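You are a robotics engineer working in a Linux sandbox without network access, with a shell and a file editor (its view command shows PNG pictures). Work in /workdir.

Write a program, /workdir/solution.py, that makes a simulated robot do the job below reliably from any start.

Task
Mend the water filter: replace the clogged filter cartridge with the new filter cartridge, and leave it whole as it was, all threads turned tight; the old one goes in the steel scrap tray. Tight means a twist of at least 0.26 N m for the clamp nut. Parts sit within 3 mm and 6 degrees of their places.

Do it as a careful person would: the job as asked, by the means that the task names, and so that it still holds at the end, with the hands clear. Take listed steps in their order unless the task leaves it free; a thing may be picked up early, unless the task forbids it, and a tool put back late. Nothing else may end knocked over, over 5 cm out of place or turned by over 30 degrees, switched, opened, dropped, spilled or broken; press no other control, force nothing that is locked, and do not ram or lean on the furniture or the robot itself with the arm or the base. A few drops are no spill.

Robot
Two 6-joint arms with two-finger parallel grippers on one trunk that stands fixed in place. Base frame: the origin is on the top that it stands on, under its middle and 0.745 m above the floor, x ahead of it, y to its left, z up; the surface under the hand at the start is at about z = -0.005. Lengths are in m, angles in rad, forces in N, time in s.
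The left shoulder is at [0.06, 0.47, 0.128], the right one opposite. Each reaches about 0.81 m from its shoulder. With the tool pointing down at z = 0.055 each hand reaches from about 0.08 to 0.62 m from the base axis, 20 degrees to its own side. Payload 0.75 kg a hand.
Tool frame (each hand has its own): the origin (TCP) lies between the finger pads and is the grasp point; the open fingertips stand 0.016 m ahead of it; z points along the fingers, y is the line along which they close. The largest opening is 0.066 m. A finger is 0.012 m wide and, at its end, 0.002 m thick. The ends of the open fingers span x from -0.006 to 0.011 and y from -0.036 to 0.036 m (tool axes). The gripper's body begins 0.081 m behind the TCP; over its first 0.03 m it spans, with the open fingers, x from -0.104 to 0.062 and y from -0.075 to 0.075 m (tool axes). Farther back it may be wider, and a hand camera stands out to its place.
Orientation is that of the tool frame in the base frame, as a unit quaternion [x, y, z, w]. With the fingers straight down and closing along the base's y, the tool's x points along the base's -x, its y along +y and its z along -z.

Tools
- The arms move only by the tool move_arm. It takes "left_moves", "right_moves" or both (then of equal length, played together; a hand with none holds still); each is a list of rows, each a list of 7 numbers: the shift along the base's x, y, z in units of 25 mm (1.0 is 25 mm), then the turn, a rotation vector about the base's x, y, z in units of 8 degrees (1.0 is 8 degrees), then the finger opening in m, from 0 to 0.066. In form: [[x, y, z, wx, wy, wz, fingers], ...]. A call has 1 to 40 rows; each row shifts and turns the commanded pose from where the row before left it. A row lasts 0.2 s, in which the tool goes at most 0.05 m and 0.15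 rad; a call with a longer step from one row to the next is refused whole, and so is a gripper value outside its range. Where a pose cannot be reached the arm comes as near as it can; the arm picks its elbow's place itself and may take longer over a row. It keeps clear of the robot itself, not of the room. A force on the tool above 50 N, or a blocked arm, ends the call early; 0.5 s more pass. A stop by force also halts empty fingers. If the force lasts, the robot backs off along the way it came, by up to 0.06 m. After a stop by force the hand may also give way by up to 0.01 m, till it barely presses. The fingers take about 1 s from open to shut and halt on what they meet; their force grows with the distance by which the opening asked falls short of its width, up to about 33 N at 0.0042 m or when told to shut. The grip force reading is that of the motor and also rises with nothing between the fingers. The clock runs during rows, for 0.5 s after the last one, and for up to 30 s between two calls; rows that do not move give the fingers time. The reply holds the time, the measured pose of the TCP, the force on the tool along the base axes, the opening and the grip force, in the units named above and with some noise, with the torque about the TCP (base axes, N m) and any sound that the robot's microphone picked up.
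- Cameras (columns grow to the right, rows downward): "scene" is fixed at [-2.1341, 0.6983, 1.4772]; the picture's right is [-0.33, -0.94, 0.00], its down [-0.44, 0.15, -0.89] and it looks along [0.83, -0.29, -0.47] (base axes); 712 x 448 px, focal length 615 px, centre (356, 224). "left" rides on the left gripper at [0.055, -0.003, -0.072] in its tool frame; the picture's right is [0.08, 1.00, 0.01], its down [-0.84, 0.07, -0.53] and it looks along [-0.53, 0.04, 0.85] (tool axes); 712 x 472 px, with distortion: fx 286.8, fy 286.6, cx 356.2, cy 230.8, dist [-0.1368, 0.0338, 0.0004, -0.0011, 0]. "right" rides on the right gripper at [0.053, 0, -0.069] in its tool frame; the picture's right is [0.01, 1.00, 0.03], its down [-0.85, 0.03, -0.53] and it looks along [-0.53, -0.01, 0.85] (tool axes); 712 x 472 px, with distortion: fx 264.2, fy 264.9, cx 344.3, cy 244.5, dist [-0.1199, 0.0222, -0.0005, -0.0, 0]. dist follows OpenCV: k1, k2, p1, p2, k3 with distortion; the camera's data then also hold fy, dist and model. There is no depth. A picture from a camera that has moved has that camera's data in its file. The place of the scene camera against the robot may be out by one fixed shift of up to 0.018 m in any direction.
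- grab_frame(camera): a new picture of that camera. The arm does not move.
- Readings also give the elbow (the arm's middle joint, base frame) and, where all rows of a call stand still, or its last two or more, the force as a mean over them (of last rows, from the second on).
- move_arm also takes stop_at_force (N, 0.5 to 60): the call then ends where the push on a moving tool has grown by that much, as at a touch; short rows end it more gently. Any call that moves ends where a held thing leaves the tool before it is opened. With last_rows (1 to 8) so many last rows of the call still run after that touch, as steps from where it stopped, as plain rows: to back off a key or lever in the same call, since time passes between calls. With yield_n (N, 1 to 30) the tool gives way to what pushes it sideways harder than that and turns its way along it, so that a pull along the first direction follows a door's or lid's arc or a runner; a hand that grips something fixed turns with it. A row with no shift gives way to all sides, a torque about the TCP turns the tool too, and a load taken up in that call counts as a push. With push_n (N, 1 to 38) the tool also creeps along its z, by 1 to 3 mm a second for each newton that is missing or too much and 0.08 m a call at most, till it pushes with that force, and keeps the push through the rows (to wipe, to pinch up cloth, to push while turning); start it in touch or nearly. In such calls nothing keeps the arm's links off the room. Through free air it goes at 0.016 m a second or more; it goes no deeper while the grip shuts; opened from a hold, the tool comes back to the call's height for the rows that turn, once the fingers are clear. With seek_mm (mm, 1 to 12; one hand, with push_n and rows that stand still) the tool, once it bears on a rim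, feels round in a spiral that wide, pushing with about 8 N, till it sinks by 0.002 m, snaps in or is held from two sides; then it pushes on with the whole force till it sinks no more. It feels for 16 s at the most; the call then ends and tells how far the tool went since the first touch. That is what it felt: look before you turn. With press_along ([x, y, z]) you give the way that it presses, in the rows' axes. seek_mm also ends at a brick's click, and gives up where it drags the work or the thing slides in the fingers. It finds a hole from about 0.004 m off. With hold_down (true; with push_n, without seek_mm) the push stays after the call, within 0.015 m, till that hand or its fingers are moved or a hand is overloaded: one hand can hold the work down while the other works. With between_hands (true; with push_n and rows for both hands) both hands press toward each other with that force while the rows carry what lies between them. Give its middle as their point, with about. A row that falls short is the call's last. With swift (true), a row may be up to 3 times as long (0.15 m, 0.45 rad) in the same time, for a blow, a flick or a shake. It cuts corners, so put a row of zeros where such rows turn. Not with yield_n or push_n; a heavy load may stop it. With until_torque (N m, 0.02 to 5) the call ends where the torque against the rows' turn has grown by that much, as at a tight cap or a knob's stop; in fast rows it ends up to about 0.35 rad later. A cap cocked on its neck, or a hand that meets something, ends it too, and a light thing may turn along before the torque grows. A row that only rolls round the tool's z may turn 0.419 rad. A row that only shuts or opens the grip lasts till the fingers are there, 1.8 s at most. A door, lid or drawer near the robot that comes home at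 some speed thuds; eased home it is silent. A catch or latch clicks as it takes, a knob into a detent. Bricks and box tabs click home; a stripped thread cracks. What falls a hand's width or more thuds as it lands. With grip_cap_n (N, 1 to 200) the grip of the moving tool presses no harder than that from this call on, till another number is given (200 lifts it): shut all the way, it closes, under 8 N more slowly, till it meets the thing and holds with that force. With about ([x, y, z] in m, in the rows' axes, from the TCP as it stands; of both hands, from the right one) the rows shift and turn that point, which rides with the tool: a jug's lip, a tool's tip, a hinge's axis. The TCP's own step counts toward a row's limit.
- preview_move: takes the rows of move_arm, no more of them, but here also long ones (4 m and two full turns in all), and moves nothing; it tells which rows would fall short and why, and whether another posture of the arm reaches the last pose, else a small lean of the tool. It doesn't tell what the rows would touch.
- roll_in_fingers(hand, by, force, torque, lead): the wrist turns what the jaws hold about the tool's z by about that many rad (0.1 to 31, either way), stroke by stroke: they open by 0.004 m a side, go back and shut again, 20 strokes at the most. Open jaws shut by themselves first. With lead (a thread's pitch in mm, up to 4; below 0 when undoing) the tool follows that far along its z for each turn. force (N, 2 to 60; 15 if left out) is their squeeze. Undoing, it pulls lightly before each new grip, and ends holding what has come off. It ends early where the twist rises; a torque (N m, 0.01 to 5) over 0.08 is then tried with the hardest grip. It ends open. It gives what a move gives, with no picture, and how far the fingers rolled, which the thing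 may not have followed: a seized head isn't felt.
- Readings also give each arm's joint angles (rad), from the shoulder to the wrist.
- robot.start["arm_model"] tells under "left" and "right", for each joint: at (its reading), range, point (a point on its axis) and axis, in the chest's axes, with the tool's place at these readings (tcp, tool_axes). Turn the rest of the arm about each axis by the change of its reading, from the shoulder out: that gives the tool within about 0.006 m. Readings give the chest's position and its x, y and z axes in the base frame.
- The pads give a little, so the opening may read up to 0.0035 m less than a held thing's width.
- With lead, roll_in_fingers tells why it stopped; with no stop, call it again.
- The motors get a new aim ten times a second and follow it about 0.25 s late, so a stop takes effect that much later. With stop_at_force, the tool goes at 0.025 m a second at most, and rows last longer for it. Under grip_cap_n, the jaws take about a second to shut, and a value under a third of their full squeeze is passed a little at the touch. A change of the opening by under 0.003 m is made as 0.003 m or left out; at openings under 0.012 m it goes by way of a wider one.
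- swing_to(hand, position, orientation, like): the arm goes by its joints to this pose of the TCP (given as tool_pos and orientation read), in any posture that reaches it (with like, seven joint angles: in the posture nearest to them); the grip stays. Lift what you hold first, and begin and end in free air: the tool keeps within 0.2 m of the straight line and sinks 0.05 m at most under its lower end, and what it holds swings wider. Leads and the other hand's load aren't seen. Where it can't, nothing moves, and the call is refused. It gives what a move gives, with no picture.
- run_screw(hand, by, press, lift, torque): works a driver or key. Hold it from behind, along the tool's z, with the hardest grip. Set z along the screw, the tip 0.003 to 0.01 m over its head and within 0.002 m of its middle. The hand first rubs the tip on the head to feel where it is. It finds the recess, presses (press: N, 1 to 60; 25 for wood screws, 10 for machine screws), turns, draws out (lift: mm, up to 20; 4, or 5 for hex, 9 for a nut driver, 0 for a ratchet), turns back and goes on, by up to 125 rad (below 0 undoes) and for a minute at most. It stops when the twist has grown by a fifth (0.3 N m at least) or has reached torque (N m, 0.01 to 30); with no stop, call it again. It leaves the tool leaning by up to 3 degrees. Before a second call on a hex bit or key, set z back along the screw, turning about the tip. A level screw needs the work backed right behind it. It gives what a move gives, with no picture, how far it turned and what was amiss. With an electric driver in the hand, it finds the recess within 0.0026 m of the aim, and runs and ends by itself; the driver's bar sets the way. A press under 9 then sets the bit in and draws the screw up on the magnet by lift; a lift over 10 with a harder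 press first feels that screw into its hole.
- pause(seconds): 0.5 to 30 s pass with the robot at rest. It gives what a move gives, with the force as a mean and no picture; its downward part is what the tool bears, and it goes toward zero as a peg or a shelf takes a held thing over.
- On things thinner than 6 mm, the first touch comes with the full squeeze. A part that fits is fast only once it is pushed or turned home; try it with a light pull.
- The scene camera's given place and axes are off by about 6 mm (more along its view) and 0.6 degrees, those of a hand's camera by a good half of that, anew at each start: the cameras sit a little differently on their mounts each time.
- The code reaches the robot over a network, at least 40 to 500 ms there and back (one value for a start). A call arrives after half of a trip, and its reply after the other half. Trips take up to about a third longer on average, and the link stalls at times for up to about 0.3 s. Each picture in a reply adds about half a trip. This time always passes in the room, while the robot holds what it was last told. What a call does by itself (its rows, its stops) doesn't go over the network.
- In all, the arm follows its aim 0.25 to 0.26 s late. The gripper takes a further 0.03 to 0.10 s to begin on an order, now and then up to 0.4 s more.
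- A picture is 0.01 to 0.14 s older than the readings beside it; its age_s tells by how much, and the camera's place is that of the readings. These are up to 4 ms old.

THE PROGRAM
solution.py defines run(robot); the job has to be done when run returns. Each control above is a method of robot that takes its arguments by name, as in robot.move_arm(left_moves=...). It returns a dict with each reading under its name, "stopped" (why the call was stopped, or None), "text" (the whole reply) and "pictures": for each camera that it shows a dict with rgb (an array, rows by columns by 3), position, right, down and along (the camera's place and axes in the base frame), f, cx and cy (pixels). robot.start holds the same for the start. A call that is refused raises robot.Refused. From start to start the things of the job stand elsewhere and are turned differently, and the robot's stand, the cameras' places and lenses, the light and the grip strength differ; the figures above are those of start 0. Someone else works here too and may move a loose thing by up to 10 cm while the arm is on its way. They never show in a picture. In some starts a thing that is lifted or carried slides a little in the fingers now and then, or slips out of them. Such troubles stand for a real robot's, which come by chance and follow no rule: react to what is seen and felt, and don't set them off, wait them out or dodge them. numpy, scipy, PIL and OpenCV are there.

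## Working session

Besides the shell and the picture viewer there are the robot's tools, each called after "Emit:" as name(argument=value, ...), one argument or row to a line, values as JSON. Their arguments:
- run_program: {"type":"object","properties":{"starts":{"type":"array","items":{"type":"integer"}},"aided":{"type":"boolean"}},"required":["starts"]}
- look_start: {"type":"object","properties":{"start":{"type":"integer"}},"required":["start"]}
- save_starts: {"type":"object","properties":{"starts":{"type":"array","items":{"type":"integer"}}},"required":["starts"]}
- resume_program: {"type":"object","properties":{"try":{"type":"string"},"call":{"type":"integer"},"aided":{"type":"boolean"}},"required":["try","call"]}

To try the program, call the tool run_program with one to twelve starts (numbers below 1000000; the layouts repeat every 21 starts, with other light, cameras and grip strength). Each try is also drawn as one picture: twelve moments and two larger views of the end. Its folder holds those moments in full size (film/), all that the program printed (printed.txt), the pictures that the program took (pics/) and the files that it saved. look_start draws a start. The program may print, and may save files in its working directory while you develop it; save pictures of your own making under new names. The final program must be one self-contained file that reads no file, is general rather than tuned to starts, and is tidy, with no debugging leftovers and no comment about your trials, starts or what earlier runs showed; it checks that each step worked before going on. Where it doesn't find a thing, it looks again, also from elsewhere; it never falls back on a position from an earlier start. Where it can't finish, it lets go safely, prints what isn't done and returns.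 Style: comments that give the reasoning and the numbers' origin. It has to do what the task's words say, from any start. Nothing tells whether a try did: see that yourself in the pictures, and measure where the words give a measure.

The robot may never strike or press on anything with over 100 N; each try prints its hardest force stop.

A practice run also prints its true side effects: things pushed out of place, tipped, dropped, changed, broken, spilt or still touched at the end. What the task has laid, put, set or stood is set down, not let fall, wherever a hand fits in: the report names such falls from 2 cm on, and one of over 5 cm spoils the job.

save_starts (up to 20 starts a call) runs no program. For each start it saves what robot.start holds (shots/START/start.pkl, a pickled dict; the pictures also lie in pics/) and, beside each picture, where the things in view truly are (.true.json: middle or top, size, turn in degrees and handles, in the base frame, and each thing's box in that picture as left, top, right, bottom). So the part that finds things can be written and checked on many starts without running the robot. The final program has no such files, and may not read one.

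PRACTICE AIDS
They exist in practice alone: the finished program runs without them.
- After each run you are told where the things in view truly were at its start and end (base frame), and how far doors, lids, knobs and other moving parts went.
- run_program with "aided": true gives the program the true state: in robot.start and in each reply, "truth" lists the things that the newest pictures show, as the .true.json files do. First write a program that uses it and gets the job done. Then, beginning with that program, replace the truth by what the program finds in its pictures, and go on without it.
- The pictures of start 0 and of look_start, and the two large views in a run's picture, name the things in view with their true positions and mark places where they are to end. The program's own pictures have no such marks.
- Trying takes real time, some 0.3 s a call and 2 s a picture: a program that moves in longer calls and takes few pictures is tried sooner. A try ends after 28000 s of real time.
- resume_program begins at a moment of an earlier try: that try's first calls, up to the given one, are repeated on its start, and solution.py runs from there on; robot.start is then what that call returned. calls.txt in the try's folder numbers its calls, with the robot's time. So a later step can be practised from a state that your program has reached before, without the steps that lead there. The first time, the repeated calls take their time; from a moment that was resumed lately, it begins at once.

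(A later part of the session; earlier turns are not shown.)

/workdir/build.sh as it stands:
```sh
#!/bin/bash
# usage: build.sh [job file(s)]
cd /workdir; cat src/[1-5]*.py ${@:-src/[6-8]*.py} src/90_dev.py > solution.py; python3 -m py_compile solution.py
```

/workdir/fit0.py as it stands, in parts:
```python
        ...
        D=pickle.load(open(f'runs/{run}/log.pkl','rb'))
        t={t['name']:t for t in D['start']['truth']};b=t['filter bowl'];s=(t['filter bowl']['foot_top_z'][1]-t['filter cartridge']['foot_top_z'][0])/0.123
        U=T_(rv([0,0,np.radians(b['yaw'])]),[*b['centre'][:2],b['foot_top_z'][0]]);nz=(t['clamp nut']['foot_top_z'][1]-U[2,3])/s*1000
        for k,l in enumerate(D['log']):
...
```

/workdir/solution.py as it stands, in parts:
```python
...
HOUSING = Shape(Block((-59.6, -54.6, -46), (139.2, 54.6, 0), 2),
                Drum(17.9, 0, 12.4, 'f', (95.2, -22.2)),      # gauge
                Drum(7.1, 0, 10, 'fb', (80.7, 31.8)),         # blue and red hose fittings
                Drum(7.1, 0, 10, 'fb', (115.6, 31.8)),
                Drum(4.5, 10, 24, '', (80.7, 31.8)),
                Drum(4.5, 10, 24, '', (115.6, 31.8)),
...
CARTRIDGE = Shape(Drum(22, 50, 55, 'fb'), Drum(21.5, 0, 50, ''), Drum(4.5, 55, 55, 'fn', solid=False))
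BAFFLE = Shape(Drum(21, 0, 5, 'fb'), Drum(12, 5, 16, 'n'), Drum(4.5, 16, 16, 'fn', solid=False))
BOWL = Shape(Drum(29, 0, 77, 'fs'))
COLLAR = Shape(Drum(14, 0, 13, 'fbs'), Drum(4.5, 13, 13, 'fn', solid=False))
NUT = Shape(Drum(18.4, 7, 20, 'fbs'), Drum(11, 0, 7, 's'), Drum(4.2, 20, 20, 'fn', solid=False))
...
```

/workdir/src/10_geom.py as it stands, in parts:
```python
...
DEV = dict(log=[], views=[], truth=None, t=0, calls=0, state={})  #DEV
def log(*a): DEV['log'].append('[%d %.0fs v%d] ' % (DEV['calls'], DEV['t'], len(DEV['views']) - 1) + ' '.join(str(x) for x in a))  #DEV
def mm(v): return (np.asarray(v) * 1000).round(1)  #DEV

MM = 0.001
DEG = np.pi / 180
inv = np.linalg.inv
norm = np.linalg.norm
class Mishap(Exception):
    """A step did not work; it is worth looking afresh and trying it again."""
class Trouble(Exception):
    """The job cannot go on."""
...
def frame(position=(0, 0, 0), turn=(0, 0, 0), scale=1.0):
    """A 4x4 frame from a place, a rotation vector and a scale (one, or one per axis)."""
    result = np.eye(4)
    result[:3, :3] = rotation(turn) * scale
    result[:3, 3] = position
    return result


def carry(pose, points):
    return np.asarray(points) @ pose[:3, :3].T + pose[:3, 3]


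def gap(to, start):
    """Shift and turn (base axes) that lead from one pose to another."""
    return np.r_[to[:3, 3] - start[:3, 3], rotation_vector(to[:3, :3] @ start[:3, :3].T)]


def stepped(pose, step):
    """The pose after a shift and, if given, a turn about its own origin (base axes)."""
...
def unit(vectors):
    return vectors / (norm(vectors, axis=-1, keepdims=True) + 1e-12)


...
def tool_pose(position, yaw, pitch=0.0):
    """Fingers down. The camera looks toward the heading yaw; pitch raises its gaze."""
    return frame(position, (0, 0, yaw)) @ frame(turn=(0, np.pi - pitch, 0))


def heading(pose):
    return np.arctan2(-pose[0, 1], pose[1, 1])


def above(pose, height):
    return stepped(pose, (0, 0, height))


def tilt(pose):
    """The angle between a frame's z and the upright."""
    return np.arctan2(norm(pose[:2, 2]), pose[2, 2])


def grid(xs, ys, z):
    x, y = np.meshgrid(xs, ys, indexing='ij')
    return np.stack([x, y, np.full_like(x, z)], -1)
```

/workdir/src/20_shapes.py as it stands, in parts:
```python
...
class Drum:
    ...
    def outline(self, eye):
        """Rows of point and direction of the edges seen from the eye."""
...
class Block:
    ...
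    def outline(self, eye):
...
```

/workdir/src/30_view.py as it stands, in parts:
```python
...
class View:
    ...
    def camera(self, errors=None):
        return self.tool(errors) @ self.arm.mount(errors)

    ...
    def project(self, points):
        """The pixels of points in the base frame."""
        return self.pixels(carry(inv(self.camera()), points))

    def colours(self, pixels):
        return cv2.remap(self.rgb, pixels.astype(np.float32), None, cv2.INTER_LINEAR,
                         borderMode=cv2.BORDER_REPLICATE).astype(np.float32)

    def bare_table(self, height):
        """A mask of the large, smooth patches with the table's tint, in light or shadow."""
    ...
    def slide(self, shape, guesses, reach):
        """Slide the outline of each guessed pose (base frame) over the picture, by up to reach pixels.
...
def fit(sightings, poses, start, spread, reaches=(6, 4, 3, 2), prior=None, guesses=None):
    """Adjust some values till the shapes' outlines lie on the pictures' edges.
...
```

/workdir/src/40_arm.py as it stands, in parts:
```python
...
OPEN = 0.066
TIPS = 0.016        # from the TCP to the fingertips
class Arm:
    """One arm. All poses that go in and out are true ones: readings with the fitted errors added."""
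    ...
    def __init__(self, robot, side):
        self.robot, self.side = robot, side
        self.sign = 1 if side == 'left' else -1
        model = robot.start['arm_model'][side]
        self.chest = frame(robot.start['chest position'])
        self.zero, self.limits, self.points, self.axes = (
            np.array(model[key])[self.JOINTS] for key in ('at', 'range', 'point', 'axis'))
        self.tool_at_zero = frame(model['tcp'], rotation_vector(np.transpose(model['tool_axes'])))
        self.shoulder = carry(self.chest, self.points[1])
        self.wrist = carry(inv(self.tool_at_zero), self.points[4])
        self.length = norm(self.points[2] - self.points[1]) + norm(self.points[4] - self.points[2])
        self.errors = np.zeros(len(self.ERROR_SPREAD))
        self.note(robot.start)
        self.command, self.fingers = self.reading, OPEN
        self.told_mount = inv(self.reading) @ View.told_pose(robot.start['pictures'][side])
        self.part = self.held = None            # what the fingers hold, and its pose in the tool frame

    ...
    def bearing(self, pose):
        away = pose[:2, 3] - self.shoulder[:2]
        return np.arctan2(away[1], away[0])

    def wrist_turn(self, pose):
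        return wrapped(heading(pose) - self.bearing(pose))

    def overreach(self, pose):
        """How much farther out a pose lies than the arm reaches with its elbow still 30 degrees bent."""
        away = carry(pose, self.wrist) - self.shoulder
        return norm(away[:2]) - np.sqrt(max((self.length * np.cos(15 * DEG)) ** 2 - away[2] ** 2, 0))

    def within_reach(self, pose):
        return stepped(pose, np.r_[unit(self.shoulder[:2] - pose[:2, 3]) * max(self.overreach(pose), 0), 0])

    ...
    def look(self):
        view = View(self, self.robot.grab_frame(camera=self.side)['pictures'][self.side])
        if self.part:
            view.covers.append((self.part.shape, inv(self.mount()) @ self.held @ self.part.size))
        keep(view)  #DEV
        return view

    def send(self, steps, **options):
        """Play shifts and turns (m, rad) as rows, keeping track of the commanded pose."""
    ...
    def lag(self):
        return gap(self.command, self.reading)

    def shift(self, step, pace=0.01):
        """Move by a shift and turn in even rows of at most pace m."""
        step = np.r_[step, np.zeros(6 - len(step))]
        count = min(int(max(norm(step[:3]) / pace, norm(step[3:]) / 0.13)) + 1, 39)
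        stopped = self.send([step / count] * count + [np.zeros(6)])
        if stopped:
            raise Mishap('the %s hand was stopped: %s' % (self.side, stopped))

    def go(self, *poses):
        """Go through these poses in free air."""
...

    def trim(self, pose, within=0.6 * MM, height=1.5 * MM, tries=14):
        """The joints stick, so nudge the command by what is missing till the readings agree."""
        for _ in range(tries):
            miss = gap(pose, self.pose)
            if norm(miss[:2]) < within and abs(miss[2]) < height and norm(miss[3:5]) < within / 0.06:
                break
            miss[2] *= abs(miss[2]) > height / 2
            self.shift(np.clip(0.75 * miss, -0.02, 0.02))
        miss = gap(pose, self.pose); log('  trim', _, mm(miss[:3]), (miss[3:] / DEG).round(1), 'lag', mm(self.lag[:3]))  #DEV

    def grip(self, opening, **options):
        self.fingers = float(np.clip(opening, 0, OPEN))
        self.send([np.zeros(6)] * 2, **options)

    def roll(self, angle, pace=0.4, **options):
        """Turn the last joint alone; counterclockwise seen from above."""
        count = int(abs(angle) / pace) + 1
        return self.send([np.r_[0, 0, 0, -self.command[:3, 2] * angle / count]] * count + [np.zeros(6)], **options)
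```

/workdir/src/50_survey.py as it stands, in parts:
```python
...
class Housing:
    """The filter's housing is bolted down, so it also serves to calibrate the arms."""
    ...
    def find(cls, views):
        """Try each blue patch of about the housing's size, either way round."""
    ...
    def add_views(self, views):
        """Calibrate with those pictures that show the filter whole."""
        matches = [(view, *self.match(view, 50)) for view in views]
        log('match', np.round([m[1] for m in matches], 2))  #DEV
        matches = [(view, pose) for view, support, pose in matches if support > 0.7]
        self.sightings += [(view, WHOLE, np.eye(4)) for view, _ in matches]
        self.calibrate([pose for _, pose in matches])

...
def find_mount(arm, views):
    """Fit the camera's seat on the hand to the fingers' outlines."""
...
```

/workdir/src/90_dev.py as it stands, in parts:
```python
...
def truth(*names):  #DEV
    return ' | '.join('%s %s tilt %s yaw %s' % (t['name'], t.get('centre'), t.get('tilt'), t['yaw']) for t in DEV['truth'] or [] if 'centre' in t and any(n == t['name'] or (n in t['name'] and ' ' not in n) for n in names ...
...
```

```bash
cd /workdir && python3 - <<'EOF'
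p='/workdir/src/40_arm.py'; s=open(p).read()
a=s.index("    def trim("); b=s.index("    def grip(")
s=s[:a]+'''    def trim(self, pose, within=0.6 * MM, height=1.5 * MM, tries=14):
        """The joints stick, so nudge the command by what is missing till the readings agree."""
        for _ in range(tries):
            miss = gap(pose, self.pose)
            if norm(miss[:2]) < within and abs(miss[2]) < height and norm(miss[3:5]) < within / 0.06:
                break
            miss[2] *= abs(miss[2]) > height
            before = self.reading[2, 3]
            self.shift(np.clip(0.7 * miss, -0.02, 0.02))
            if self.reading[2, 3] < before - 3 * MM:
                self.slack = self.lag[2]
        miss = gap(pose, self.pose); log('  trim', _, mm(miss[:3]), (miss[3:] / DEG).round(1), 'lag', mm(self.lag[:3]), mm(self.slack))  #DEV

    @property
    def pressed(self):
        """How much farther the command lies below the tool than it does in a free descent."""
        return self.slack - self.lag[2]

    def sink(self, pose, stride=8 * MM):
        """Go down to a pose in short steps, or till something bears the tool with about 5 N.
        Gives the height that is left."""
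        for count in range(60):
            miss = gap(pose, self.pose)
            if miss[2] > -0.7 * MM or self.pressed > 3.5 * MM:
                break
            step = 0.5 * miss
            step[2] = max(miss[2] - 0.5 * MM, -stride, -3 * MM if count < 3 or self.pressed > 2 * MM else -1)
            self.shift(step, 4 * MM)
        log('  sink', count, mm(miss[:3]), (miss[3:] / DEG).round(1), 'lag', mm(self.lag[:3]), 'pressed', mm(self.pressed), self.force)  #DEV
        return -miss[2]

    def stir(self, radius):
        """Circle twice round the present command and come back to it."""
        angles = np.linspace(0, 4 * np.pi, 21)
        radii = radius * np.minimum(1, np.minimum(angles, 4 * np.pi - angles) / np.pi)
        way = np.c_[radii * np.cos(angles), radii * np.sin(angles), np.zeros((21, 4))]
        self.send(list(np.diff(way, axis=0)))

    def release(self):
        """Stop pressing first, or the hand would dive when the fingers open."""
        if self.pressed > 0:
            self.shift((0, 0, self.pressed + MM))
        self.part = None
        self.grip(self.opening + 0.02)

'''+s[b:]
s=s.replace("self.command, self.fingers = self.reading, OPEN","self.command, self.fingers, self.slack = self.reading, OPEN, 0.0")
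open(p,'w').write(s)
EOF
cat > src/55_things.py <<'EOF'
# ------------------------------------------------------------- loose things

SEEN = 0.6          # the share of a thing's outline that has to lie on edges


class Thing:
    """A loose thing: its shape, a test of its colour, and the pose in which it was last seen."""
    # How free a fit is in the thing's place (m), turn (rad), and length and width (shares).
    STANDING = (0.01, 0.01, 0.0015, 0.01, 0.01, 1e-5, 1e-5, 1e-5)
    YAWS = (0.0,)

    def __init__(self, name, shape, scale=1.0, coloured=lambda red, green, blue: True):
        self.name, self.shape, self.coloured = name, shape, coloured
        self.size = frame(scale=scale)
        corners = scale * np.vstack([piece.corners for piece in shape.pieces])
        self.radius, self.height = corners[:, 1].max(), corners[:, 2].max()
        self.middle = frame((0, 0, self.height / 2))
        self.pose = None

    def refine(self, view, pose, spread=None, reaches=(10, 6, 4, 3, 2)):
        """Fit a guessed pose to a picture. Gives a score from 0 to 1, and the pose."""
        back = inv(view.camera())

        def moved(values):
            return pose @ self.middle @ frame(values[:3], values[3:6], np.r_[1 + values[6:], 1]) @ inv(self.middle)

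        result = fit([(view, self.shape)], lambda values: [back @ moved(values) @ self.size],
                     np.zeros(8), spread or self.STANDING, reaches)
        found = moved(result.values)
        pixels = view.outline(self.shape, back @ found @ self.size)[1]
        if len(pixels) < 30:
            return 0.0, pose
        colour = np.median(view.colours((0.7 * pixels + 0.3 * pixels.mean(0))[None])[0], axis=0)
        view.fits.append((self.shape, back @ found @ self.size)); DEV['colour'] = colour  #DEV
        return result.support[0] - 0.2 * (not self.coloured(*colour)), found

    def search(self, views, places):
        """Seek the thing standing near any of the places, which lie 25 mm apart.
        Gives its pose where most pictures agree on it, or None."""
        guesses = [frame(place, (0, 0, yaw)) @ self.size for place in places for yaw in self.YAWS]
        finds = []
        for view in views:
            eye, tried = view.camera()[:3, 3], []
            reach = int(view.focal[0] * 0.017 / (eye[2] - self.height)) + 2
            for score, guess, swung in view.slide(self.shape, guesses, reach):
                if score < 0.25 or len(tried) == 4:
                    break
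                old, new = (carry(pose @ inv(self.size), (0, 0, 0.75 * self.height)) for pose in (guess, swung))
                new = eye + (new - eye) * (old[2] - eye[2]) / (new[2] - eye[2])
                if all(norm(new - other) > 0.008 for other in tried):
                    tried.append(new)
                    finds.append((*self.refine(view, stepped(guess @ inv(self.size), new - old)), view))
                    log('    find', self.name, view.index, round(score, 2), round(finds[-1][0], 2), mm(finds[-1][1][:3, 3]), DEV['colour']) if finds[-1][0] > 0.5 else 0  #DEV
        finds = [find for find in finds if find[0] > SEEN]

        def backing(find):
            near = [other for other in finds if norm(other[1][:3, 3] - find[1][:3, 3]) < 0.012]
            return find[0] + sum(max([score - SEEN for score, _, v in near if v is view] + [0]) for view in views)

        return max(finds, key=backing)[1] if finds else None


class Tray(Thing):
    STANDING = (0.01, 0.01, 0.0005, 0.002, 0.002, 0.1, 0.04, 0.04)
    YAWS = np.arange(0, np.pi, 10 * DEG)


class Part(Thing):
    """A part of the filter. In mm over its foot: where its bore begins and where the fingertips take
    it; seat is the height of its foot on the housing, width what lies between the pads."""
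    FREE = (0.005, 0.005, 0.008, 0.05, 0.05, 1e-5, 1e-5, 1e-5)
    HELD = (0.005, 0.0015, 0.008, 0.008, 0.04, 1e-5, 1e-5, 1e-5)       # the pads set it square across

    def __init__(self, name, shape, scale, coloured, seat, width, tips, bore_at=0):
        super().__init__(name, shape, scale, coloured)
        self.seat, self.width, self.tips, self.bore_at = np.array([seat, width, tips, bore_at]) * MM * scale
        # The pads' middle lies 2 mm off the tool's axis; only the nut, which is turned, goes on the axis.
        self.hold = frame((2 * MM * (shape is not NUT), 0, TIPS + self.tips), (0, np.pi, 0))


EOF
cat > src/58_table.py <<'EOF'
# ---------------------------------------------------------- room on the table

class Table:
    """What stands on the table, and how near the hands would come to it."""
    CELL = 5 * MM
    TALLEST = 0.29          # the hands start above everything
    MARGIN = 0.03
    CORNER = np.array([-0.15, -0.62])
    XS, YS = np.arange(-0.15, 0.62, CELL), np.arange(-0.62, 0.62, CELL)

    def __init__(self, housing, views):
        """Air through which a camera sees bare table is free. All else is taken to be filled."""
        self.housing, self.level = housing, housing.table
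        layers = np.arange(0, self.TALLEST, 0.01)
        free = np.zeros((len(layers), len(self.XS), len(self.YS)), bool)
        for view in views:
            bare = view.bare_table(self.level)
            for layer, height in zip(free, layers):
                pixels = view.project(grid(self.XS, self.YS, self.level + height))
                layer |= cv2.remap(bare, pixels.astype(np.float32), None, cv2.INTER_NEAREST) > 0
        heights = (np.cumprod(~free, axis=0).sum(0) * 0.01).astype(np.float32)
        self.heights = cv2.morphologyEx(heights, cv2.MORPH_OPEN, np.ones((3, 3)))
        self.taken = self.heights > 0
        self.forget(HOUSING, housing.pose)
        self.things = []
        self.update()

    def distances(self, mask):
        """For each cell, how far the nearest one of the mask is."""
        return cv2.distanceTransform((~mask).astype(np.uint8), cv2.DIST_L2, 5) * self.CELL

    def relief(self, shape, pose):
        heights = np.zeros_like(self.heights)
        for piece in shape.pieces:
            corners = carry(pose, piece.corners)
            cells = np.round((corners[:, :2] - self.CORNER) / self.CELL)[:, ::-1].astype(np.int32)
            top = float(corners[:, 2].max() - self.level)
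            heights = np.maximum(heights, cv2.fillConvexPoly(0 * heights, cv2.convexHull(cells), top))
        return heights

    def forget(self, shape, pose):
        """Take a thing whose shape is known out of the rough map."""
        away = self.distances(self.relief(shape, pose) > 0)
        self.heights[away < 0.018] = 0

    def update(self, but=None):
        """Work out, for each cell of air, how far the nearest thing is."""
        reliefs = [self.relief(thing.shape, thing.pose @ thing.size) for thing in self.things if thing is not but]
        heights = np.max([self.heights, self.relief(HOUSING, self.housing.pose), *reliefs], axis=0)
        self.space = self.distances(self.taken | (heights > 0))
        across = np.array([self.distances(heights > z) for z in np.arange(0, self.TALLEST + 0.1, self.CELL)])
        self.room = across = np.minimum(across, 0.1)
        for layers in range(1, 16):
            below = np.concatenate([across[:layers], across[:-layers]])
            self.room = np.minimum(self.room, np.hypot(below, np.float32(layers * self.CELL)))

    def places(self, mask, step=5):
        return grid(self.XS, self.YS, self.level)[::step, ::step][mask[::step, ::step]]

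    def crowding(self, arm, pose, opening, carried=()):
        """0 where hand, forearm and carried points (tool frame) keep their distance; 1 for each touch."""
        fingers = [(0, side * (opening / 2 / MM + out), z, radius) for side in (-1, 1)
                   for out, z, radius in ((1, 12, 4), (6, -5, 9), (10, -25, 16), (15, -55, 25))]
        body = [(x, y, -96, 15) for x in (-90, -45, 0, 47) for y in (-60, 0, 60)]
        balls = np.array(fingers + body + [(55, 0, -70, 18), (0, 0, -170, 60)]) * MM      # camera and wrist
        wrist = carry(pose, arm.wrist)
        back = arm.shoulder - wrist
        slope = np.arctan2(back[2], norm(back[:2])) + np.arccos(min(norm(back) / arm.length, 1))
        forearm = wrist + np.outer((0.05, 0.1, 0.15), np.r_[unit(back[:2]) * np.cos(slope), np.sin(slope)])
        points = np.vstack([carry(pose, [*balls[:, :3], *carried]), forearm])
        radii = np.r_[balls[:, 3], np.zeros(len(carried)), [0.04] * 3]
        cells = np.round((points - (*self.CORNER, self.level)) / self.CELL).astype(int)[:, (2, 0, 1)]
        room = self.room[tuple(np.clip(cells, 0, np.array(self.room.shape) - 1).T)] - radii
        return np.sum(np.maximum(1 - room / self.MARGIN, 0) ** 2)

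    def best_yaw(self, arm, position, opening, liking=0.02, step=15):
        """The cost and heading with the most room for a hand here; by liking, the camera looks ahead."""
        choices = [(np.inf, 0.0)]
        for yaw in np.arange(-180, 180, step) * DEG:
            pose = tool_pose(position, yaw)
            if abs(arm.wrist_turn(pose)) < 155 * DEG:
                choices.append((self.crowding(arm, pose, opening) + liking * abs(yaw), yaw))
        return min(choices)

    def travel(self, arm, goal):
        """Up, across and down to the goal, no higher than the things in the way ask for."""
        self.update(but=arm.part)
        carried = ()
        if arm.part:
            carried = carry(arm.held @ arm.part.size, arm.part.shape.pieces[0].corners[::8])
        start, choices = arm.pose, []
        lowest = max(start[2, 3], goal[2, 3])
        for height in np.arange(lowest, max(0.36, lowest + MM), 0.02):
            stops = [arm.within_reach(above(pose, height - pose[2, 3])) for pose in (start, goal)] + [goal]
            crowding = sum(self.crowding(arm, pose, max(arm.opening, arm.fingers), carried)
                           for pose in arm.way([start] + stops)[1:-1])
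            choices.append((crowding + 5 * (height - lowest), height, stops))
        log('  travel', arm.side, mm(goal[:3, 3]), round(heading(goal) / DEG), 'cost %.2f height %.3f' % min(choices)[:2])  #DEV
        arm.go(*min(choices)[2])


EOF
cat > src/70_job.py <<'EOF'
# ------------------------------------------------------------------ the job

class Job:
    # Where the left hand looks round from (x, y, z, heading in degrees); the right one mirrors it.
    # All lie at about the height at which the hands start. The last is out of the other hand's way.
    LOOKOUTS = ((0.15, 0.08, 0.31, 0), (0.27, 0.11, 0.31, -60), (0.22, 0.10, 0.31, -160), (0.33, 0.22, 0.34, -150),
                (0.20, 0.30, 0.33, -90), (0.09, 0.26, 0.34, 0), (0.22, 0.29, 0.35, 0))
    HOVER = 0.03            # how high the hand stops over what it is about to touch
    PITCH = 1.25 * MM       # of the rod's M8 thread
    THREAD_START = 97 * MM  # the nut's foot, over the housing, when it rests loose on the thread

    def __init__(self, robot):
        self.robot = robot
        self.arms = [Arm(robot, 'left'), Arm(robot, 'right')]
        self.active = None

    # ---- finding things

    def lookout(self, arm, index):
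        x, y, z, yaw = self.LOOKOUTS[index]
        return tool_pose((x, y * arm.sign, z), yaw * arm.sign * DEG)

    @staticmethod
    def viewpoint(arm, target, yaw, height):
        """A pose at that height from which the target shows clear of the fingers."""
        pose = tool_pose((*target[:2], height), yaw)
        for _ in range(4):
            pose = arm.within_reach(pose)
            gaze = pose[:3, :3] @ (-np.sin(18 * DEG), 0, np.cos(18 * DEG))
            sight = unit(target - (pose @ arm.mount())[:3, 3])
            pose = stepped(pose, np.r_[0, 0, 0, np.cross(gaze, sight)])
        return arm.within_reach(pose)

    def survey(self):
        """Look round with both hands, calibrate them on the housing, and map the table."""
        self.arms[0].go(self.lookout(self.arms[0], -1))
        views = []
        for arm in self.arms[::-1]:
            for index in range(len(self.LOOKOUTS)):
                arm.go(self.lookout(arm, index))
                views.append(arm.look())
            find_mount(arm, views[-len(self.LOOKOUTS):])
        self.housing = housing = Housing.find(views[::-1])
        if housing is None:
            raise Trouble('the filter was not found')
        housing.add_views(views)
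        self.worker, self.helper = sorted(self.arms, key=lambda arm: norm(arm.shoulder - housing.pose[:3, 3]))
        middle, closer = carry(housing.pose, (0.04, 0, 0)), []
        for arm in (self.helper, self.worker):
            for turn in (-70, 0, 70):
                arm.go(self.viewpoint(arm, middle, arm.bearing(housing.pose) + arm.sign * turn * DEG, 0.3))
                closer.append(arm.look())
            if arm is self.helper:
                arm.go(self.lookout(arm, -1))
        housing.add_views(closer)
        self.active, self.views = self.worker, views + closer
        self.table = Table(housing, self.views)

    def take_stock(self):
        scale, table = self.housing.scale, self.table
        self.nut = Part('clamp nut', NUT, scale, lambda r, g, b: r < 110, 90, 36, 3)
        self.collar = Part('sealing collar', COLLAR, scale, lambda r, g, b: r > 2 * b, 77, 28, 2.5)
        self.bowl = Part('filter bowl', BOWL, scale, lambda r, g, b: True, 0, 58, 50, bore_at=72)
        self.baffle = Part('baffle disc', BAFFLE, scale, lambda r, g, b: g > 1.2 * r, 55, 24, 7.5)
        self.old = Part('clogged cartridge', CARTRIDGE, scale, lambda r, g, b: b < 0.8 * r, 0, 44, 28)
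        self.new = Part('new cartridge', CARTRIDGE, scale, lambda r, g, b: b > 0.7 * r, 0, 44, 28)
        self.tray = Tray('scrap tray', TRAY)
        self.stack = [self.old, self.baffle, self.bowl, self.collar, self.nut]
        for part in self.stack:
            part.pose = self.on_rod(part.seat)
        depth = table.distances(~table.taken)
        unknown = table.relief(HOUSING, self.housing.pose) == 0
        for thing in (self.new, self.tray):
            places = table.places(unknown & (depth > thing.radius - 0.018) & (depth < thing.radius + 0.03))
            places = [p for p in places if p[0] > -0.05 and min(arm.overreach(tool_pose(p, 0)) for arm in self.arms) < 0]
            thing.pose = thing.search(self.views, places)
            if thing.pose is None:
                raise Trouble('the %s was not found' % thing.name)
            log('FOUND', thing.name, mm(thing.pose[:3, 3]), truth('tray') if thing is self.tray else truth('filter cartridge'))  #DEV
            table.forget(thing.shape, thing.pose @ thing.size)
        table.things = [self.new, self.tray, *self.stack]
        table.update()
        self.rod_yaw = table.best_yaw(self.worker, self.on_rod(self.new.tips + TIPS)[:3, 3], OPEN, 0.5)[1]
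        log('rod yaw', self.rod_yaw / DEG)  #DEV
        del self.views

    def on_rod(self, height):
        return frame(self.housing.pose[:3, 3] + (0, 0, height))

    def is_on_rod(self, part):
        return norm((part.pose - self.housing.pose)[:2, 3]) < 0.008

    def spot(self, arm, thing, radius=0.13):
        """One look: is the thing where it was, or else within the radius of that place?"""
        view = arm.look()
        if thing is not self.tray and self.is_on_rod(thing):
            view.covers.append((HOUSING, inv(view.camera()) @ self.housing.pose))
            score, pose = thing.refine(view, thing.pose, thing.FREE, (5, 4, 3, 2))
        else:
            score, pose = thing.refine(view, thing.pose)
        log('  spot', thing.name, round(score, 2), mm(pose[:3, 3]), 'moved', mm((pose - thing.pose)[:3, 3]), 'tilt %.1f' % (tilt(pose) / DEG), DEV.get('colour'))  #DEV
        if score < SEEN:
            steps = np.arange(-radius, radius, 0.025)
            places = grid(steps + thing.pose[0, 3], steps + thing.pose[1, 3], self.table.level).reshape(-1, 3)
            pose = thing.search([view], places)
            log('  SEARCH', thing.name, None if pose is None else mm(pose[:3, 3]))  #DEV
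        if pose is not None:
            thing.pose = pose
        return pose is not None

    def locate(self, arm, thing):
        """Look from where the hand is, then from higher up and from several sides."""
        if self.spot(arm, thing):
            return
        target = np.r_[thing.pose[:2, 3], self.table.level]
        for turn, radius in ((70, 0.2), (0, 0.2), (-70, 0.2), (-140, 0.4), (140, 0.4)):
            yaw = arm.bearing(thing.pose) + arm.sign * turn * DEG
            self.travel(arm, self.viewpoint(arm, target, yaw, 0.3))
            if self.spot(arm, thing, radius):
                return
        raise Trouble('the %s was not found' % thing.name)

    def check_hold(self, arm):
        """Measure how the part sits in the fingers."""
        view, part = arm.look(), arm.part
        tool = view.tool()
        score, pose = part.refine(view, tool @ arm.held, part.HELD, (6, 4, 3, 2))
        if score < 0.8:
            guesses = [tool @ frame((0, 0, slid), (0, turned, 0)) @ part.hold @ part.size
                       for slid in np.arange(-4, 21, 3) * MM for turned in np.arange(-30, 31, 6) * DEG]
            for _, (_, _, guess) in zip(range(3), view.slide(part.shape, guesses, 16)):
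                score, pose = max((score, pose), part.refine(view, guess @ inv(part.size), part.FREE, (4, 3, 2)),
                                  key=lambda find: find[0])
        held = inv(tool) @ pose
        log('  held', part.name, round(score, 2), mm((held - part.hold)[:3, 3]), 'change', mm((held - arm.held)[:3, 3]), 'tilt', (held[:2, 2] / DEG).round(1), 'open', mm(arm.opening - part.width))  #DEV
        if score > 0.45:
            arm.held = held
        return view

    # ---- carrying things

    def travel(self, arm, goal):
        """One hand works at a time; the other waits on its own side."""
        if self.active is not arm:
            self.table.travel(self.active, self.lookout(self.active, -1))
            self.active = arm
        self.table.travel(arm, goal)

    @staticmethod
    def tool_for(place, yaw, held):
        """The tool's pose that has a part, held like this, upright at that place."""
        square = frame(held[:3, 3], np.cross((0, 0, -1), held[:3, 2])) @ frame(turn=(0, np.pi, 0))
        return frame(place[:3, 3], (0, 0, yaw)) @ inv(square)

    def reaches(self, arm, part, place):
        hover = above(self.tool_for(place, 0, part.hold), part.height - part.tips + self.HOVER)
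        return arm.overreach(hover) < 0

    def pick(self, arm, part):
        """Take a part off the table or the rod. False if it turns out to stand beyond this arm's reach."""
        clear = part.height - part.tips
        arm.fingers = min(part.width + 0.02, OPEN)
        for _ in range(4):
            expected = part.pose
            if not self.reaches(arm, part, expected):
                return False
            self.table.update(but=part)
            yaw = self.table.best_yaw(arm, carry(expected, (0, 0, part.tips + TIPS)), arm.fingers)[1]
            yaw = self.rod_yaw if self.is_on_rod(part) else yaw
            self.travel(arm, above(self.tool_for(expected, yaw, part.hold), clear + self.HOVER))
            hover = arm.reading
            self.locate(arm, part)
            if arm.reading is hover and norm((part.pose - expected)[:3, 3]) < 0.012:
                break
        grasp = self.tool_for(part.pose, yaw, part.hold)
        arm.trim(above(grasp, clear + 3 * MM), min((arm.fingers - part.width) / 6, 1.2 * MM), 3 * MM)
        if arm.sink(grasp) > 3 * MM:
            raise Mishap('the fingers did not get round the %s' % part.name)
        arm.grip(0)
        log('  grip', part.name, mm(arm.opening - part.width))  #DEV
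        if not -6 * MM < arm.opening - part.width < 3 * MM:
            raise Mishap('the fingers missed the %s' % part.name)
        arm.part, arm.held = part, inv(arm.pose) @ frame(part.pose[:3, 3], (0, 0, yaw))
        arm.held[1, 3] = 0
        self.lift(arm, self.is_on_rod(part))
        return True

    def lift(self, arm, off_rod):
        """Straight up. Friction keeps a rising hand up to 10 mm under its command."""
        foot = (arm.pose @ arm.held)[2, 3]
        goal = carry(self.housing.pose, (0, 0, ROD_LENGTH))[2] if off_rod else foot
        arm.shift((0, 0, goal - foot + self.HOVER - arm.lag[2]))
        self.check_hold(arm)

    def free_place(self, part, arms):
        """A bare place near the part, with room for each of these hands."""
        table, choices = self.table, []
        table.update(but=part)
        for place in table.places(table.space > part.radius + 0.012, 4):
            pose, tcp = frame(place), place + (0, 0, part.tips + TIPS)
            distance = norm(place[:2] - self.housing.pose[:2, 3])
            if distance > 0.35 or place[0] < 0.03 or not all(self.reaches(arm, part, above(pose, 0.02)) for arm in arms):
                continue
            if min(norm(place[:2] - arm.shoulder[:2]) for arm in arms) < 0.22:      # the elbow would fold up
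                continue
            cost = 2 * distance + sum(table.best_yaw(arm, tcp, min(part.width + 0.02, OPEN), step=30)[0] for arm in arms)
            if len(arms) == 1:      # leave the strip that both hands reach free for handing over
                cost += 10 * max(0.12 - self.helper.overreach(tool_pose(tcp, 0)), 0)
            choices.append((cost, tuple(place)))
        if not choices:
            raise Trouble('there is no room to put the %s down' % part.name)
        log('  place', part.name, '%.2f' % min(choices)[0], mm(min(choices)[1]), len(choices))  #DEV
        return frame(min(choices)[1])

    def set_down(self, arm, place):
        part = arm.part
        self.table.update(but=part)
        yaw = self.table.best_yaw(arm, carry(place, (0, 0, part.tips + TIPS)), min(part.width + 0.02, OPEN))[1]
        self.travel(arm, above(self.tool_for(place, yaw, arm.held), self.HOVER + 0.01))
        self.check_hold(arm)
        goal = self.tool_for(place, yaw, arm.held)
        arm.trim(above(goal, 0.012), 3 * MM, 4 * MM)
        if arm.sink(above(goal, -0.008), 3 * MM) > 0.016:
            raise Mishap('something is in the way of the %s' % part.name)
        self.let_go(arm)

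    def let_go(self, arm):
        """Open, rise clear, and see that the part stands where it was put."""
        part = arm.part
        part.pose = frame((arm.pose @ arm.held)[:3, 3])
        log('  let go', part.name, mm(part.pose[:3, 3]), 'table', mm(self.table.level))  #DEV
        top = carry(self.housing.pose, (0, 0, ROD_LENGTH))[2] if self.is_on_rod(part) else -1
        arm.release()
        arm.shift((0, 0, max(top, part.pose[2, 3] + part.height) + TIPS + self.HOVER - arm.pose[2, 3] - arm.lag[2]))
        self.locate(arm, part)

    def fetch(self, arm, part):
        """Get a part into this hand; the other one brings it nearer if need be."""
        other = self.helper if arm is self.worker else self.worker
        if arm.part is part or (other.part is None and self.pick(arm, part)):
            return
        if other.part is None and not self.pick(other, part):
            raise Trouble('the %s is out of reach' % part.name)
        self.set_down(other, self.free_place(part, self.arms))
        if not self.pick(arm, part):
            raise Mishap('the %s is out of reach again' % part.name)

    def park(self, part):
        self.fetch(self.worker, part)
        self.set_down(self.worker, self.free_place(part, [self.worker]))

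    def scrap(self, part):
        arm = self.worker if self.reaches(self.worker, part, above(self.tray.pose, 0.05)) else self.helper
        self.fetch(arm, part)
        self.set_down(arm, above(self.tray.pose, 4 * MM))
        self.spot(arm, self.tray)

    # ---- work on the rod

    def work_down(self, goal, within):
        """Lower the held part. Where it catches on an edge, stir it under light pressure till it drops."""
        arm, radius, highest = self.worker, 0, np.inf
        while radius < 5 * MM:
            left = arm.sink(above(goal, -MM)) - MM
            if left < within:
                return True
            radius = 2.5 * MM if left < highest - 2.5 * MM else radius + 1.5 * MM
            highest = min(left, highest)
            log('  STIR', mm(radius), 'left', mm(left))  #DEV
            arm.stir(radius)
        return False

    def thread_on(self, part, seat):
        """Bring a part over the rod and down to that height."""
        arm, rod = self.worker, ROD_LENGTH * self.housing.scale

        def at(foot):
            return self.tool_for(self.on_rod(foot), self.rod_yaw, arm.held)

        self.fetch(arm, part)
        self.travel(arm, at(rod + self.HOVER))
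        self.check_hold(arm)
        if part.bore_at:
            arm.trim(at(rod - 0.02), 1.5 * MM, 4 * MM)
            arm.sink(at(rod - part.bore_at + 0.012), 0.012)
        arm.trim(at(rod - part.bore_at + 3 * MM))
        if not self.work_down(at(seat), 2 * MM):
            self.lift(arm, True)
            raise Mishap('the %s did not go down the rod' % part.name)

    def mount(self, part):
        self.thread_on(part, part.seat)
        self.let_go(self.worker)
        miss = (part.pose - self.on_rod(part.seat))[:3, 3]
        log('MOUNTED', part.name, mm(miss), tilt(part.pose) / DEG)  #DEV
        if norm(miss) > 2.5 * MM or tilt(part.pose) > 5 * DEG:
            raise Mishap('the %s is not in its seat' % part.name)

    def nut_grasp(self, foot, wrist_turn):
        arm = self.worker
        return self.tool_for(self.on_rod(foot), arm.bearing(self.housing.pose) + wrist_turn, self.nut.hold)

    def regrip_nut(self, foot, wrist_turn):
        arm = self.worker
        arm.grip(self.nut.width + 0.016)
        arm.roll(wrist_turn - arm.wrist_turn(arm.pose))
        arm.trim(self.nut_grasp(foot, arm.wrist_turn(arm.pose)), MM, 2 * MM)
        arm.grip(0)
        if abs(arm.opening - self.nut.width + 2 * MM) > 4 * MM:
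            raise Mishap('the fingers missed the nut')

    def undo_nut(self):
        arm, nut, swing = self.worker, self.nut, 135 * DEG
        arm.fingers = nut.width + 0.016
        self.travel(arm, self.tool_for(self.on_rod(nut.seat + nut.height + self.HOVER), self.rod_yaw, nut.hold))
        self.housing.add_views([arm.look()])
        self.locate(arm, nut)
        foot, free = (nut.pose - self.housing.pose)[2, 3], self.THREAD_START * self.housing.scale
        for _ in range(20):
            self.regrip_nut(min(foot, free), -swing)
            arm.roll(2 * swing)
            foot += self.PITCH * swing / np.pi
            log('  stroke', mm(foot), 'twist %.2f' % arm.twist, 'lag', mm(arm.lag[:3]), (arm.lag[5] / DEG).round(1), arm.force, mm(arm.opening), 'z', mm(arm.pose[2, 3]))  #DEV
            if DEV['truth']: arm.look(); log(truth('nut'))  #DEV
            if foot > free:
                before, pull = arm.pose, 0.016 - arm.lag[2]
                arm.shift((0, 0, pull), 4 * MM)
                log('  pull', mm(arm.pose[2, 3] - before[2, 3]), arm.force)  #DEV
                if arm.pose[2, 3] - before[2, 3] > 4 * MM:
                    arm.part, arm.held = nut, nut.hold
                    self.lift(arm, True)
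                    return
                arm.shift((0, 0, -pull))
        raise Mishap('the nut did not come off')

    def tighten_nut(self):
        arm, nut, swing = self.worker, self.nut, 135 * DEG
        foot = self.THREAD_START * self.housing.scale
        self.thread_on(nut, foot)
        arm.part = None
        for _ in range(20):
            arm.shift((0, 0, arm.pressed - 2 * MM))
            angle = arm.wrist_turn(arm.pose) + swing
            stopped = arm.roll(-angle, 0.14, until_torque=0.2)
            foot -= self.PITCH * angle / (2 * np.pi)
            log('  stroke', mm(foot), 'twist %.2f' % arm.twist, 'lag', mm(arm.lag[:3]), (arm.lag[5] / DEG).round(1), arm.force, mm(arm.opening), 'z', mm(arm.pose[2, 3]), 'turn', arm.wrist_turn(arm.pose) / DEG)  #DEV
            if DEV['truth']: arm.look(); log(truth('nut'))  #DEV
            if stopped:
                break
            self.regrip_nut(max(foot, nut.seat), swing)
        self.regrip_nut(nut.seat, swing)
        for k in range(30):  #DEV
            arm.roll(-0.04); log('  wind', k, 'twist %.2f' % arm.twist, 'turn %.1f' % (arm.wrist_turn(arm.pose) / DEG), 'lag', (arm.lag[5] / DEG).round(1), mm(arm.opening))  #DEV
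            if k % 5 == 4 and DEV['truth']: arm.look(); log(truth('nut'))  #DEV
        arm.release()
        arm.shift((0, 0, 0.06))

    # ---- the whole of it

    def attempt(self, step, *parts):
        for _ in range(3):
            log('=====', step.__name__, [p.name for p in parts])  #DEV
            try:
                return step(*parts)
            except Mishap as mishap:
                log('MISHAP', mishap)  #DEV
                reason = mishap
                arm = self.active
                if not arm.part:
                    arm.grip(OPEN)
                    arm.shift((0, 0, 0.06))
        raise Trouble(reason)

    def work(self):
        self.survey()
        self.take_stock()
        if DEV.get('survey'): return  #DEV
        self.attempt(self.undo_nut)
        for part in (self.nut, self.collar, self.bowl, self.baffle):
            self.attempt(self.park, part)
        self.attempt(self.scrap, self.old)
        for part in (self.new, self.baffle, self.bowl, self.collar):
            self.attempt(self.mount, part)
        self.attempt(self.tighten_nut)
        self.travel(self.worker, self.lookout(self.worker, -1))


def run(robot):
    job = Job(robot)
    DEV['state']['job'] = job  #DEV
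    job.work()


EOF
echo "DEV['survey'] = 1" > only_survey.py; ./build.sh src/70_job.py only_survey.py; (while true; do free -m | awk '/Mem/{print $3}'; sleep 5; done > /tmp/mem.log 2>&1 &)
```

```text
(no output)
```

Emit:
run_program(
  starts=[0,4,9,11,16,17],
  aided=true,
)

```text
start 0: the program ran to its end; ended at 78 s after 42 calls; force stops 0; side effects: none; picture: runs/007_start0/film.png
truly, at the start (base frame, m): filter cartridge middle [0.059, -0.102, 0.024], turned 166.0 degrees; baffle disc middle [0.19, 0.074, 0.108], turned -83.0 degrees; filter bowl middle [0.19, 0.074, 0.083], turned -83.0 degrees; sealing collar middle [0.19, 0.074, 0.13], turned -83.0 degrees; clamp nut middle [0.19, 0.074, 0.148], turned -101.0 degrees; clogged filter cartridge middle [0.19, 0.074, 0.071], turned -83.0 degrees; steel scrap tray top [0.331, -0.188, -0.001], turned 95.0 degrees; steel scrap tray middle [0.331, -0.188, 0.011], turned 95.0 degrees
truly, at the end (base frame, m): filter cartridge middle [0.059, -0.102, 0.024], turned 166.0 degrees; baffle disc middle [0.19, 0.074, 0.108], turned -83.0 degrees; filter bowl middle [0.19, 0.074, 0.083], turned -83.0 degrees; sealing collar middle [0.19, 0.074, 0.13], turned -83.0 degrees; clamp nut middle [0.19, 0.074, 0.148], turned -101.0 degrees; clogged filter cartridge middle [0.19, 0.074, 0.071], turned -83.0 degrees; steel scrap tray top [0.331, -0.188, -0.001], turned 95.0 degrees; steel scrap tray middle [0.331, -0.188, 0.011], turned 95.0 degrees

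start 4: the program ran to its end; ended at 74 s after 42 calls; force stops 0; side effects: none; picture: runs/007_start4/film.png
truly, at the start (base frame, m): filter cartridge middle [0.061, -0.086, 0.027], turned 165.0 degrees; baffle disc middle [0.105, 0.233, 0.112], turned -88.0 degrees; filter bowl middle [0.105, 0.233, 0.087], turned -88.0 degrees; clamp nut middle [0.105, 0.233, 0.151], turned -88.0 degrees; clogged filter cartridge middle [0.105, 0.233, 0.075], turned -88.0 degrees; steel scrap tray top [0.137, -0.274, 0.003], turned -86.0 degrees; leaflet middle [0.372, -0.361, 0.141], turned -85.0 degrees; steel scrap tray middle [0.137, -0.274, 0.014], turned -86.0 degrees
truly, at the end (base frame, m): filter cartridge middle [0.061, -0.086, 0.027], turned 165.0 degrees; baffle disc middle [0.105, 0.233, 0.112], turned -88.0 degrees; filter bowl middle [0.105, 0.233, 0.087], turned -88.0 degrees; clamp nut middle [0.105, 0.233, 0.151], turned -88.0 degrees; clogged filter cartridge middle [0.105, 0.233, 0.075], turned -88.0 degrees; steel scrap tray top [0.137, -0.274, 0.003], turned -86.0 degrees; leaflet middle [0.372, -0.361, 0.141], turned -85.0 degrees; steel scrap tray middle [0.137, -0.274, 0.014], turned -86.0 degrees

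start 9: the program ran to its end; ended at 73 s after 42 calls; force stops 0; side effects: none; picture: runs/007_start9/film.png
truly, at the start (base frame, m): filter cartridge middle [0.234, -0.2, 0.017], turned -97.0 degrees; baffle disc middle [0.261, 0.074, 0.093], turned -87.0 degrees; filter bowl middle [0.261, 0.074, 0.07], turned -87.0 degrees; sealing collar middle [0.261, 0.074, 0.112], turned -87.0 degrees; clamp nut middle [0.261, 0.074, 0.129], turned 62.0 degrees; clogged filter cartridge middle [0.261, 0.074, 0.06], turned -87.0 degrees; steel scrap tray top [0.216, -0.419, -0.004], turned -68.0 degrees; steel scrap tray middle [0.216, -0.419, 0.006], turned -68.0 degrees; leaflet middle [0.578, -0.372, 0.115], turned -96.0 degrees
truly, at the end (base frame, m): filter cartridge middle [0.234, -0.2, 0.017], turned -97.0 degrees; baffle disc middle [0.261, 0.074, 0.093], turned -87.0 degrees; filter bowl middle [0.261, 0.074, 0.07], turned -87.0 degrees; sealing collar middle [0.261, 0.074, 0.112], turned -87.0 degrees; clamp nut middle [0.261, 0.074, 0.129], turned 62.0 degrees; clogged filter cartridge middle [0.261, 0.074, 0.06], turned -87.0 degrees; steel scrap tray top [0.216, -0.419, -0.004], turned -68.0 degrees; steel scrap tray middle [0.216, -0.419, 0.006], turned -68.0 degrees

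start 11: the program ran to its end; ended at 80 s after 42 calls; force stops 0; side effects: none; picture: runs/007_start11/film.png
truly, at the start (base frame, m): filter cartridge middle [0.122, 0.027, 0.022], turned 82.0 degrees; baffle disc middle [0.23, 0.121, 0.104], turned -97.0 degrees; filter bowl middle [0.23, 0.121, 0.079], turned -97.0 degrees; sealing collar middle [0.23, 0.121, 0.124], turned -97.0 degrees; clamp nut middle [0.23, 0.121, 0.14], turned -96.0 degrees; clogged filter cartridge middle [0.23, 0.121, 0.068], turned -97.0 degrees; steel scrap tray top [0.123, -0.153, -0.001], turned 99.0 degrees; leaflet middle [0.399, -0.475, 0.125], turned -105.0 degrees
truly, at the end (base frame, m): filter cartridge middle [0.122, 0.027, 0.022], turned 82.0 degrees; baffle disc middle [0.23, 0.121, 0.104], turned -97.0 degrees; filter bowl middle [0.23, 0.121, 0.079], turned -97.0 degrees; sealing collar middle [0.23, 0.121, 0.124], turned -97.0 degrees; clamp nut middle [0.23, 0.121, 0.14], turned -96.0 degrees; clogged filter cartridge middle [0.23, 0.121, 0.068], turned -97.0 degrees; steel scrap tray top [0.123, -0.153, -0.001], turned 99.0 degrees; leaflet middle [0.399, -0.475, 0.125], turned -105.0 degrees; steel scrap tray middle [0.123, -0.153, 0.011], turned 99.0 degrees

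start 16: the program ran to its end; ended at 78 s after 42 calls; force stops 0; side effects: none; picture: runs/007_start16/film.png
truly, at the start (base frame, m): filter cartridge middle [0.088, 0.085, 0.021], turned -53.0 degrees; baffle disc middle [0.185, 0.163, 0.099], turned -92.0 degrees; filter bowl middle [0.185, 0.163, 0.076], turned -92.0 degrees; sealing collar middle [0.185, 0.163, 0.119], turned -92.0 degrees; clamp nut middle [0.185, 0.163, 0.136], turned -164.0 degrees; clogged filter cartridge middle [0.185, 0.163, 0.065], turned -92.0 degrees; steel scrap tray top [0.251, -0.11, -0.002], turned 93.0 degrees; leaflet middle [0.459, -0.436, 0.121], turned -84.0 degrees
truly, at the end (base frame, m): filter cartridge middle [0.088, 0.085, 0.021], turned -53.0 degrees; baffle disc middle [0.185, 0.163, 0.099], turned -92.0 degrees; filter bowl middle [0.185, 0.163, 0.076], turned -92.0 degrees; sealing collar middle [0.185, 0.163, 0.119], turned -92.0 degrees; clamp nut middle [0.185, 0.163, 0.136], turned -164.0 degrees; clogged filter cartridge middle [0.185, 0.163, 0.065], turned -92.0 degrees; steel scrap tray top [0.251, -0.11, -0.002], turned 93.0 degrees; steel scrap tray middle [0.251, -0.11, 0.009], turned 93.0 degrees; leaflet middle [0.459, -0.436, 0.121], turned -84.0 degrees

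start 17: the program ran to its end; ended at 88 s after 42 calls; force stops 0; side effects: none; picture: runs/007_start17/film.png
truly, at the start (base frame, m): filter cartridge middle [0.218, -0.267, 0.027], turned 161.0 degrees; baffle disc middle [0.185, 0.075, 0.114], turned -88.0 degrees; filter bowl middle [0.185, 0.075, 0.088], turned -88.0 degrees; clamp nut middle [0.185, 0.075, 0.153], turned -88.0 degrees; clogged filter cartridge middle [0.185, 0.075, 0.076], turned -88.0 degrees; steel scrap tray top [0.271, -0.391, 0.002], turned -97.0 degrees; steel scrap tray middle [0.271, -0.391, 0.014], turned -97.0 degrees; body wrap tub middle [0.193, 0.297, 0.058], turned -148.0 degrees; leaflet middle [0.544, -0.389, 0.127], turned -98.0 degrees
truly, at the end (base frame, m): filter cartridge middle [0.218, -0.267, 0.027], turned 161.0 degrees; baffle disc middle [0.185, 0.075, 0.114], turned -88.0 degrees; filter bowl middle [0.185, 0.075, 0.088], turned -88.0 degrees; clamp nut middle [0.185, 0.075, 0.153], turned -88.0 degrees; clogged filter cartridge middle [0.185, 0.075, 0.076], turned -88.0 degrees; steel scrap tray top [0.271, -0.391, 0.002], turned -97.0 degrees; body wrap tub middle [0.193, 0.297, 0.058], turned -148.0 degrees; steel scrap tray middle [0.271, -0.391, 0.014], turned -97.0 degrees; leaflet middle [0.544, -0.389, 0.127], turned -98.0 degrees
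```

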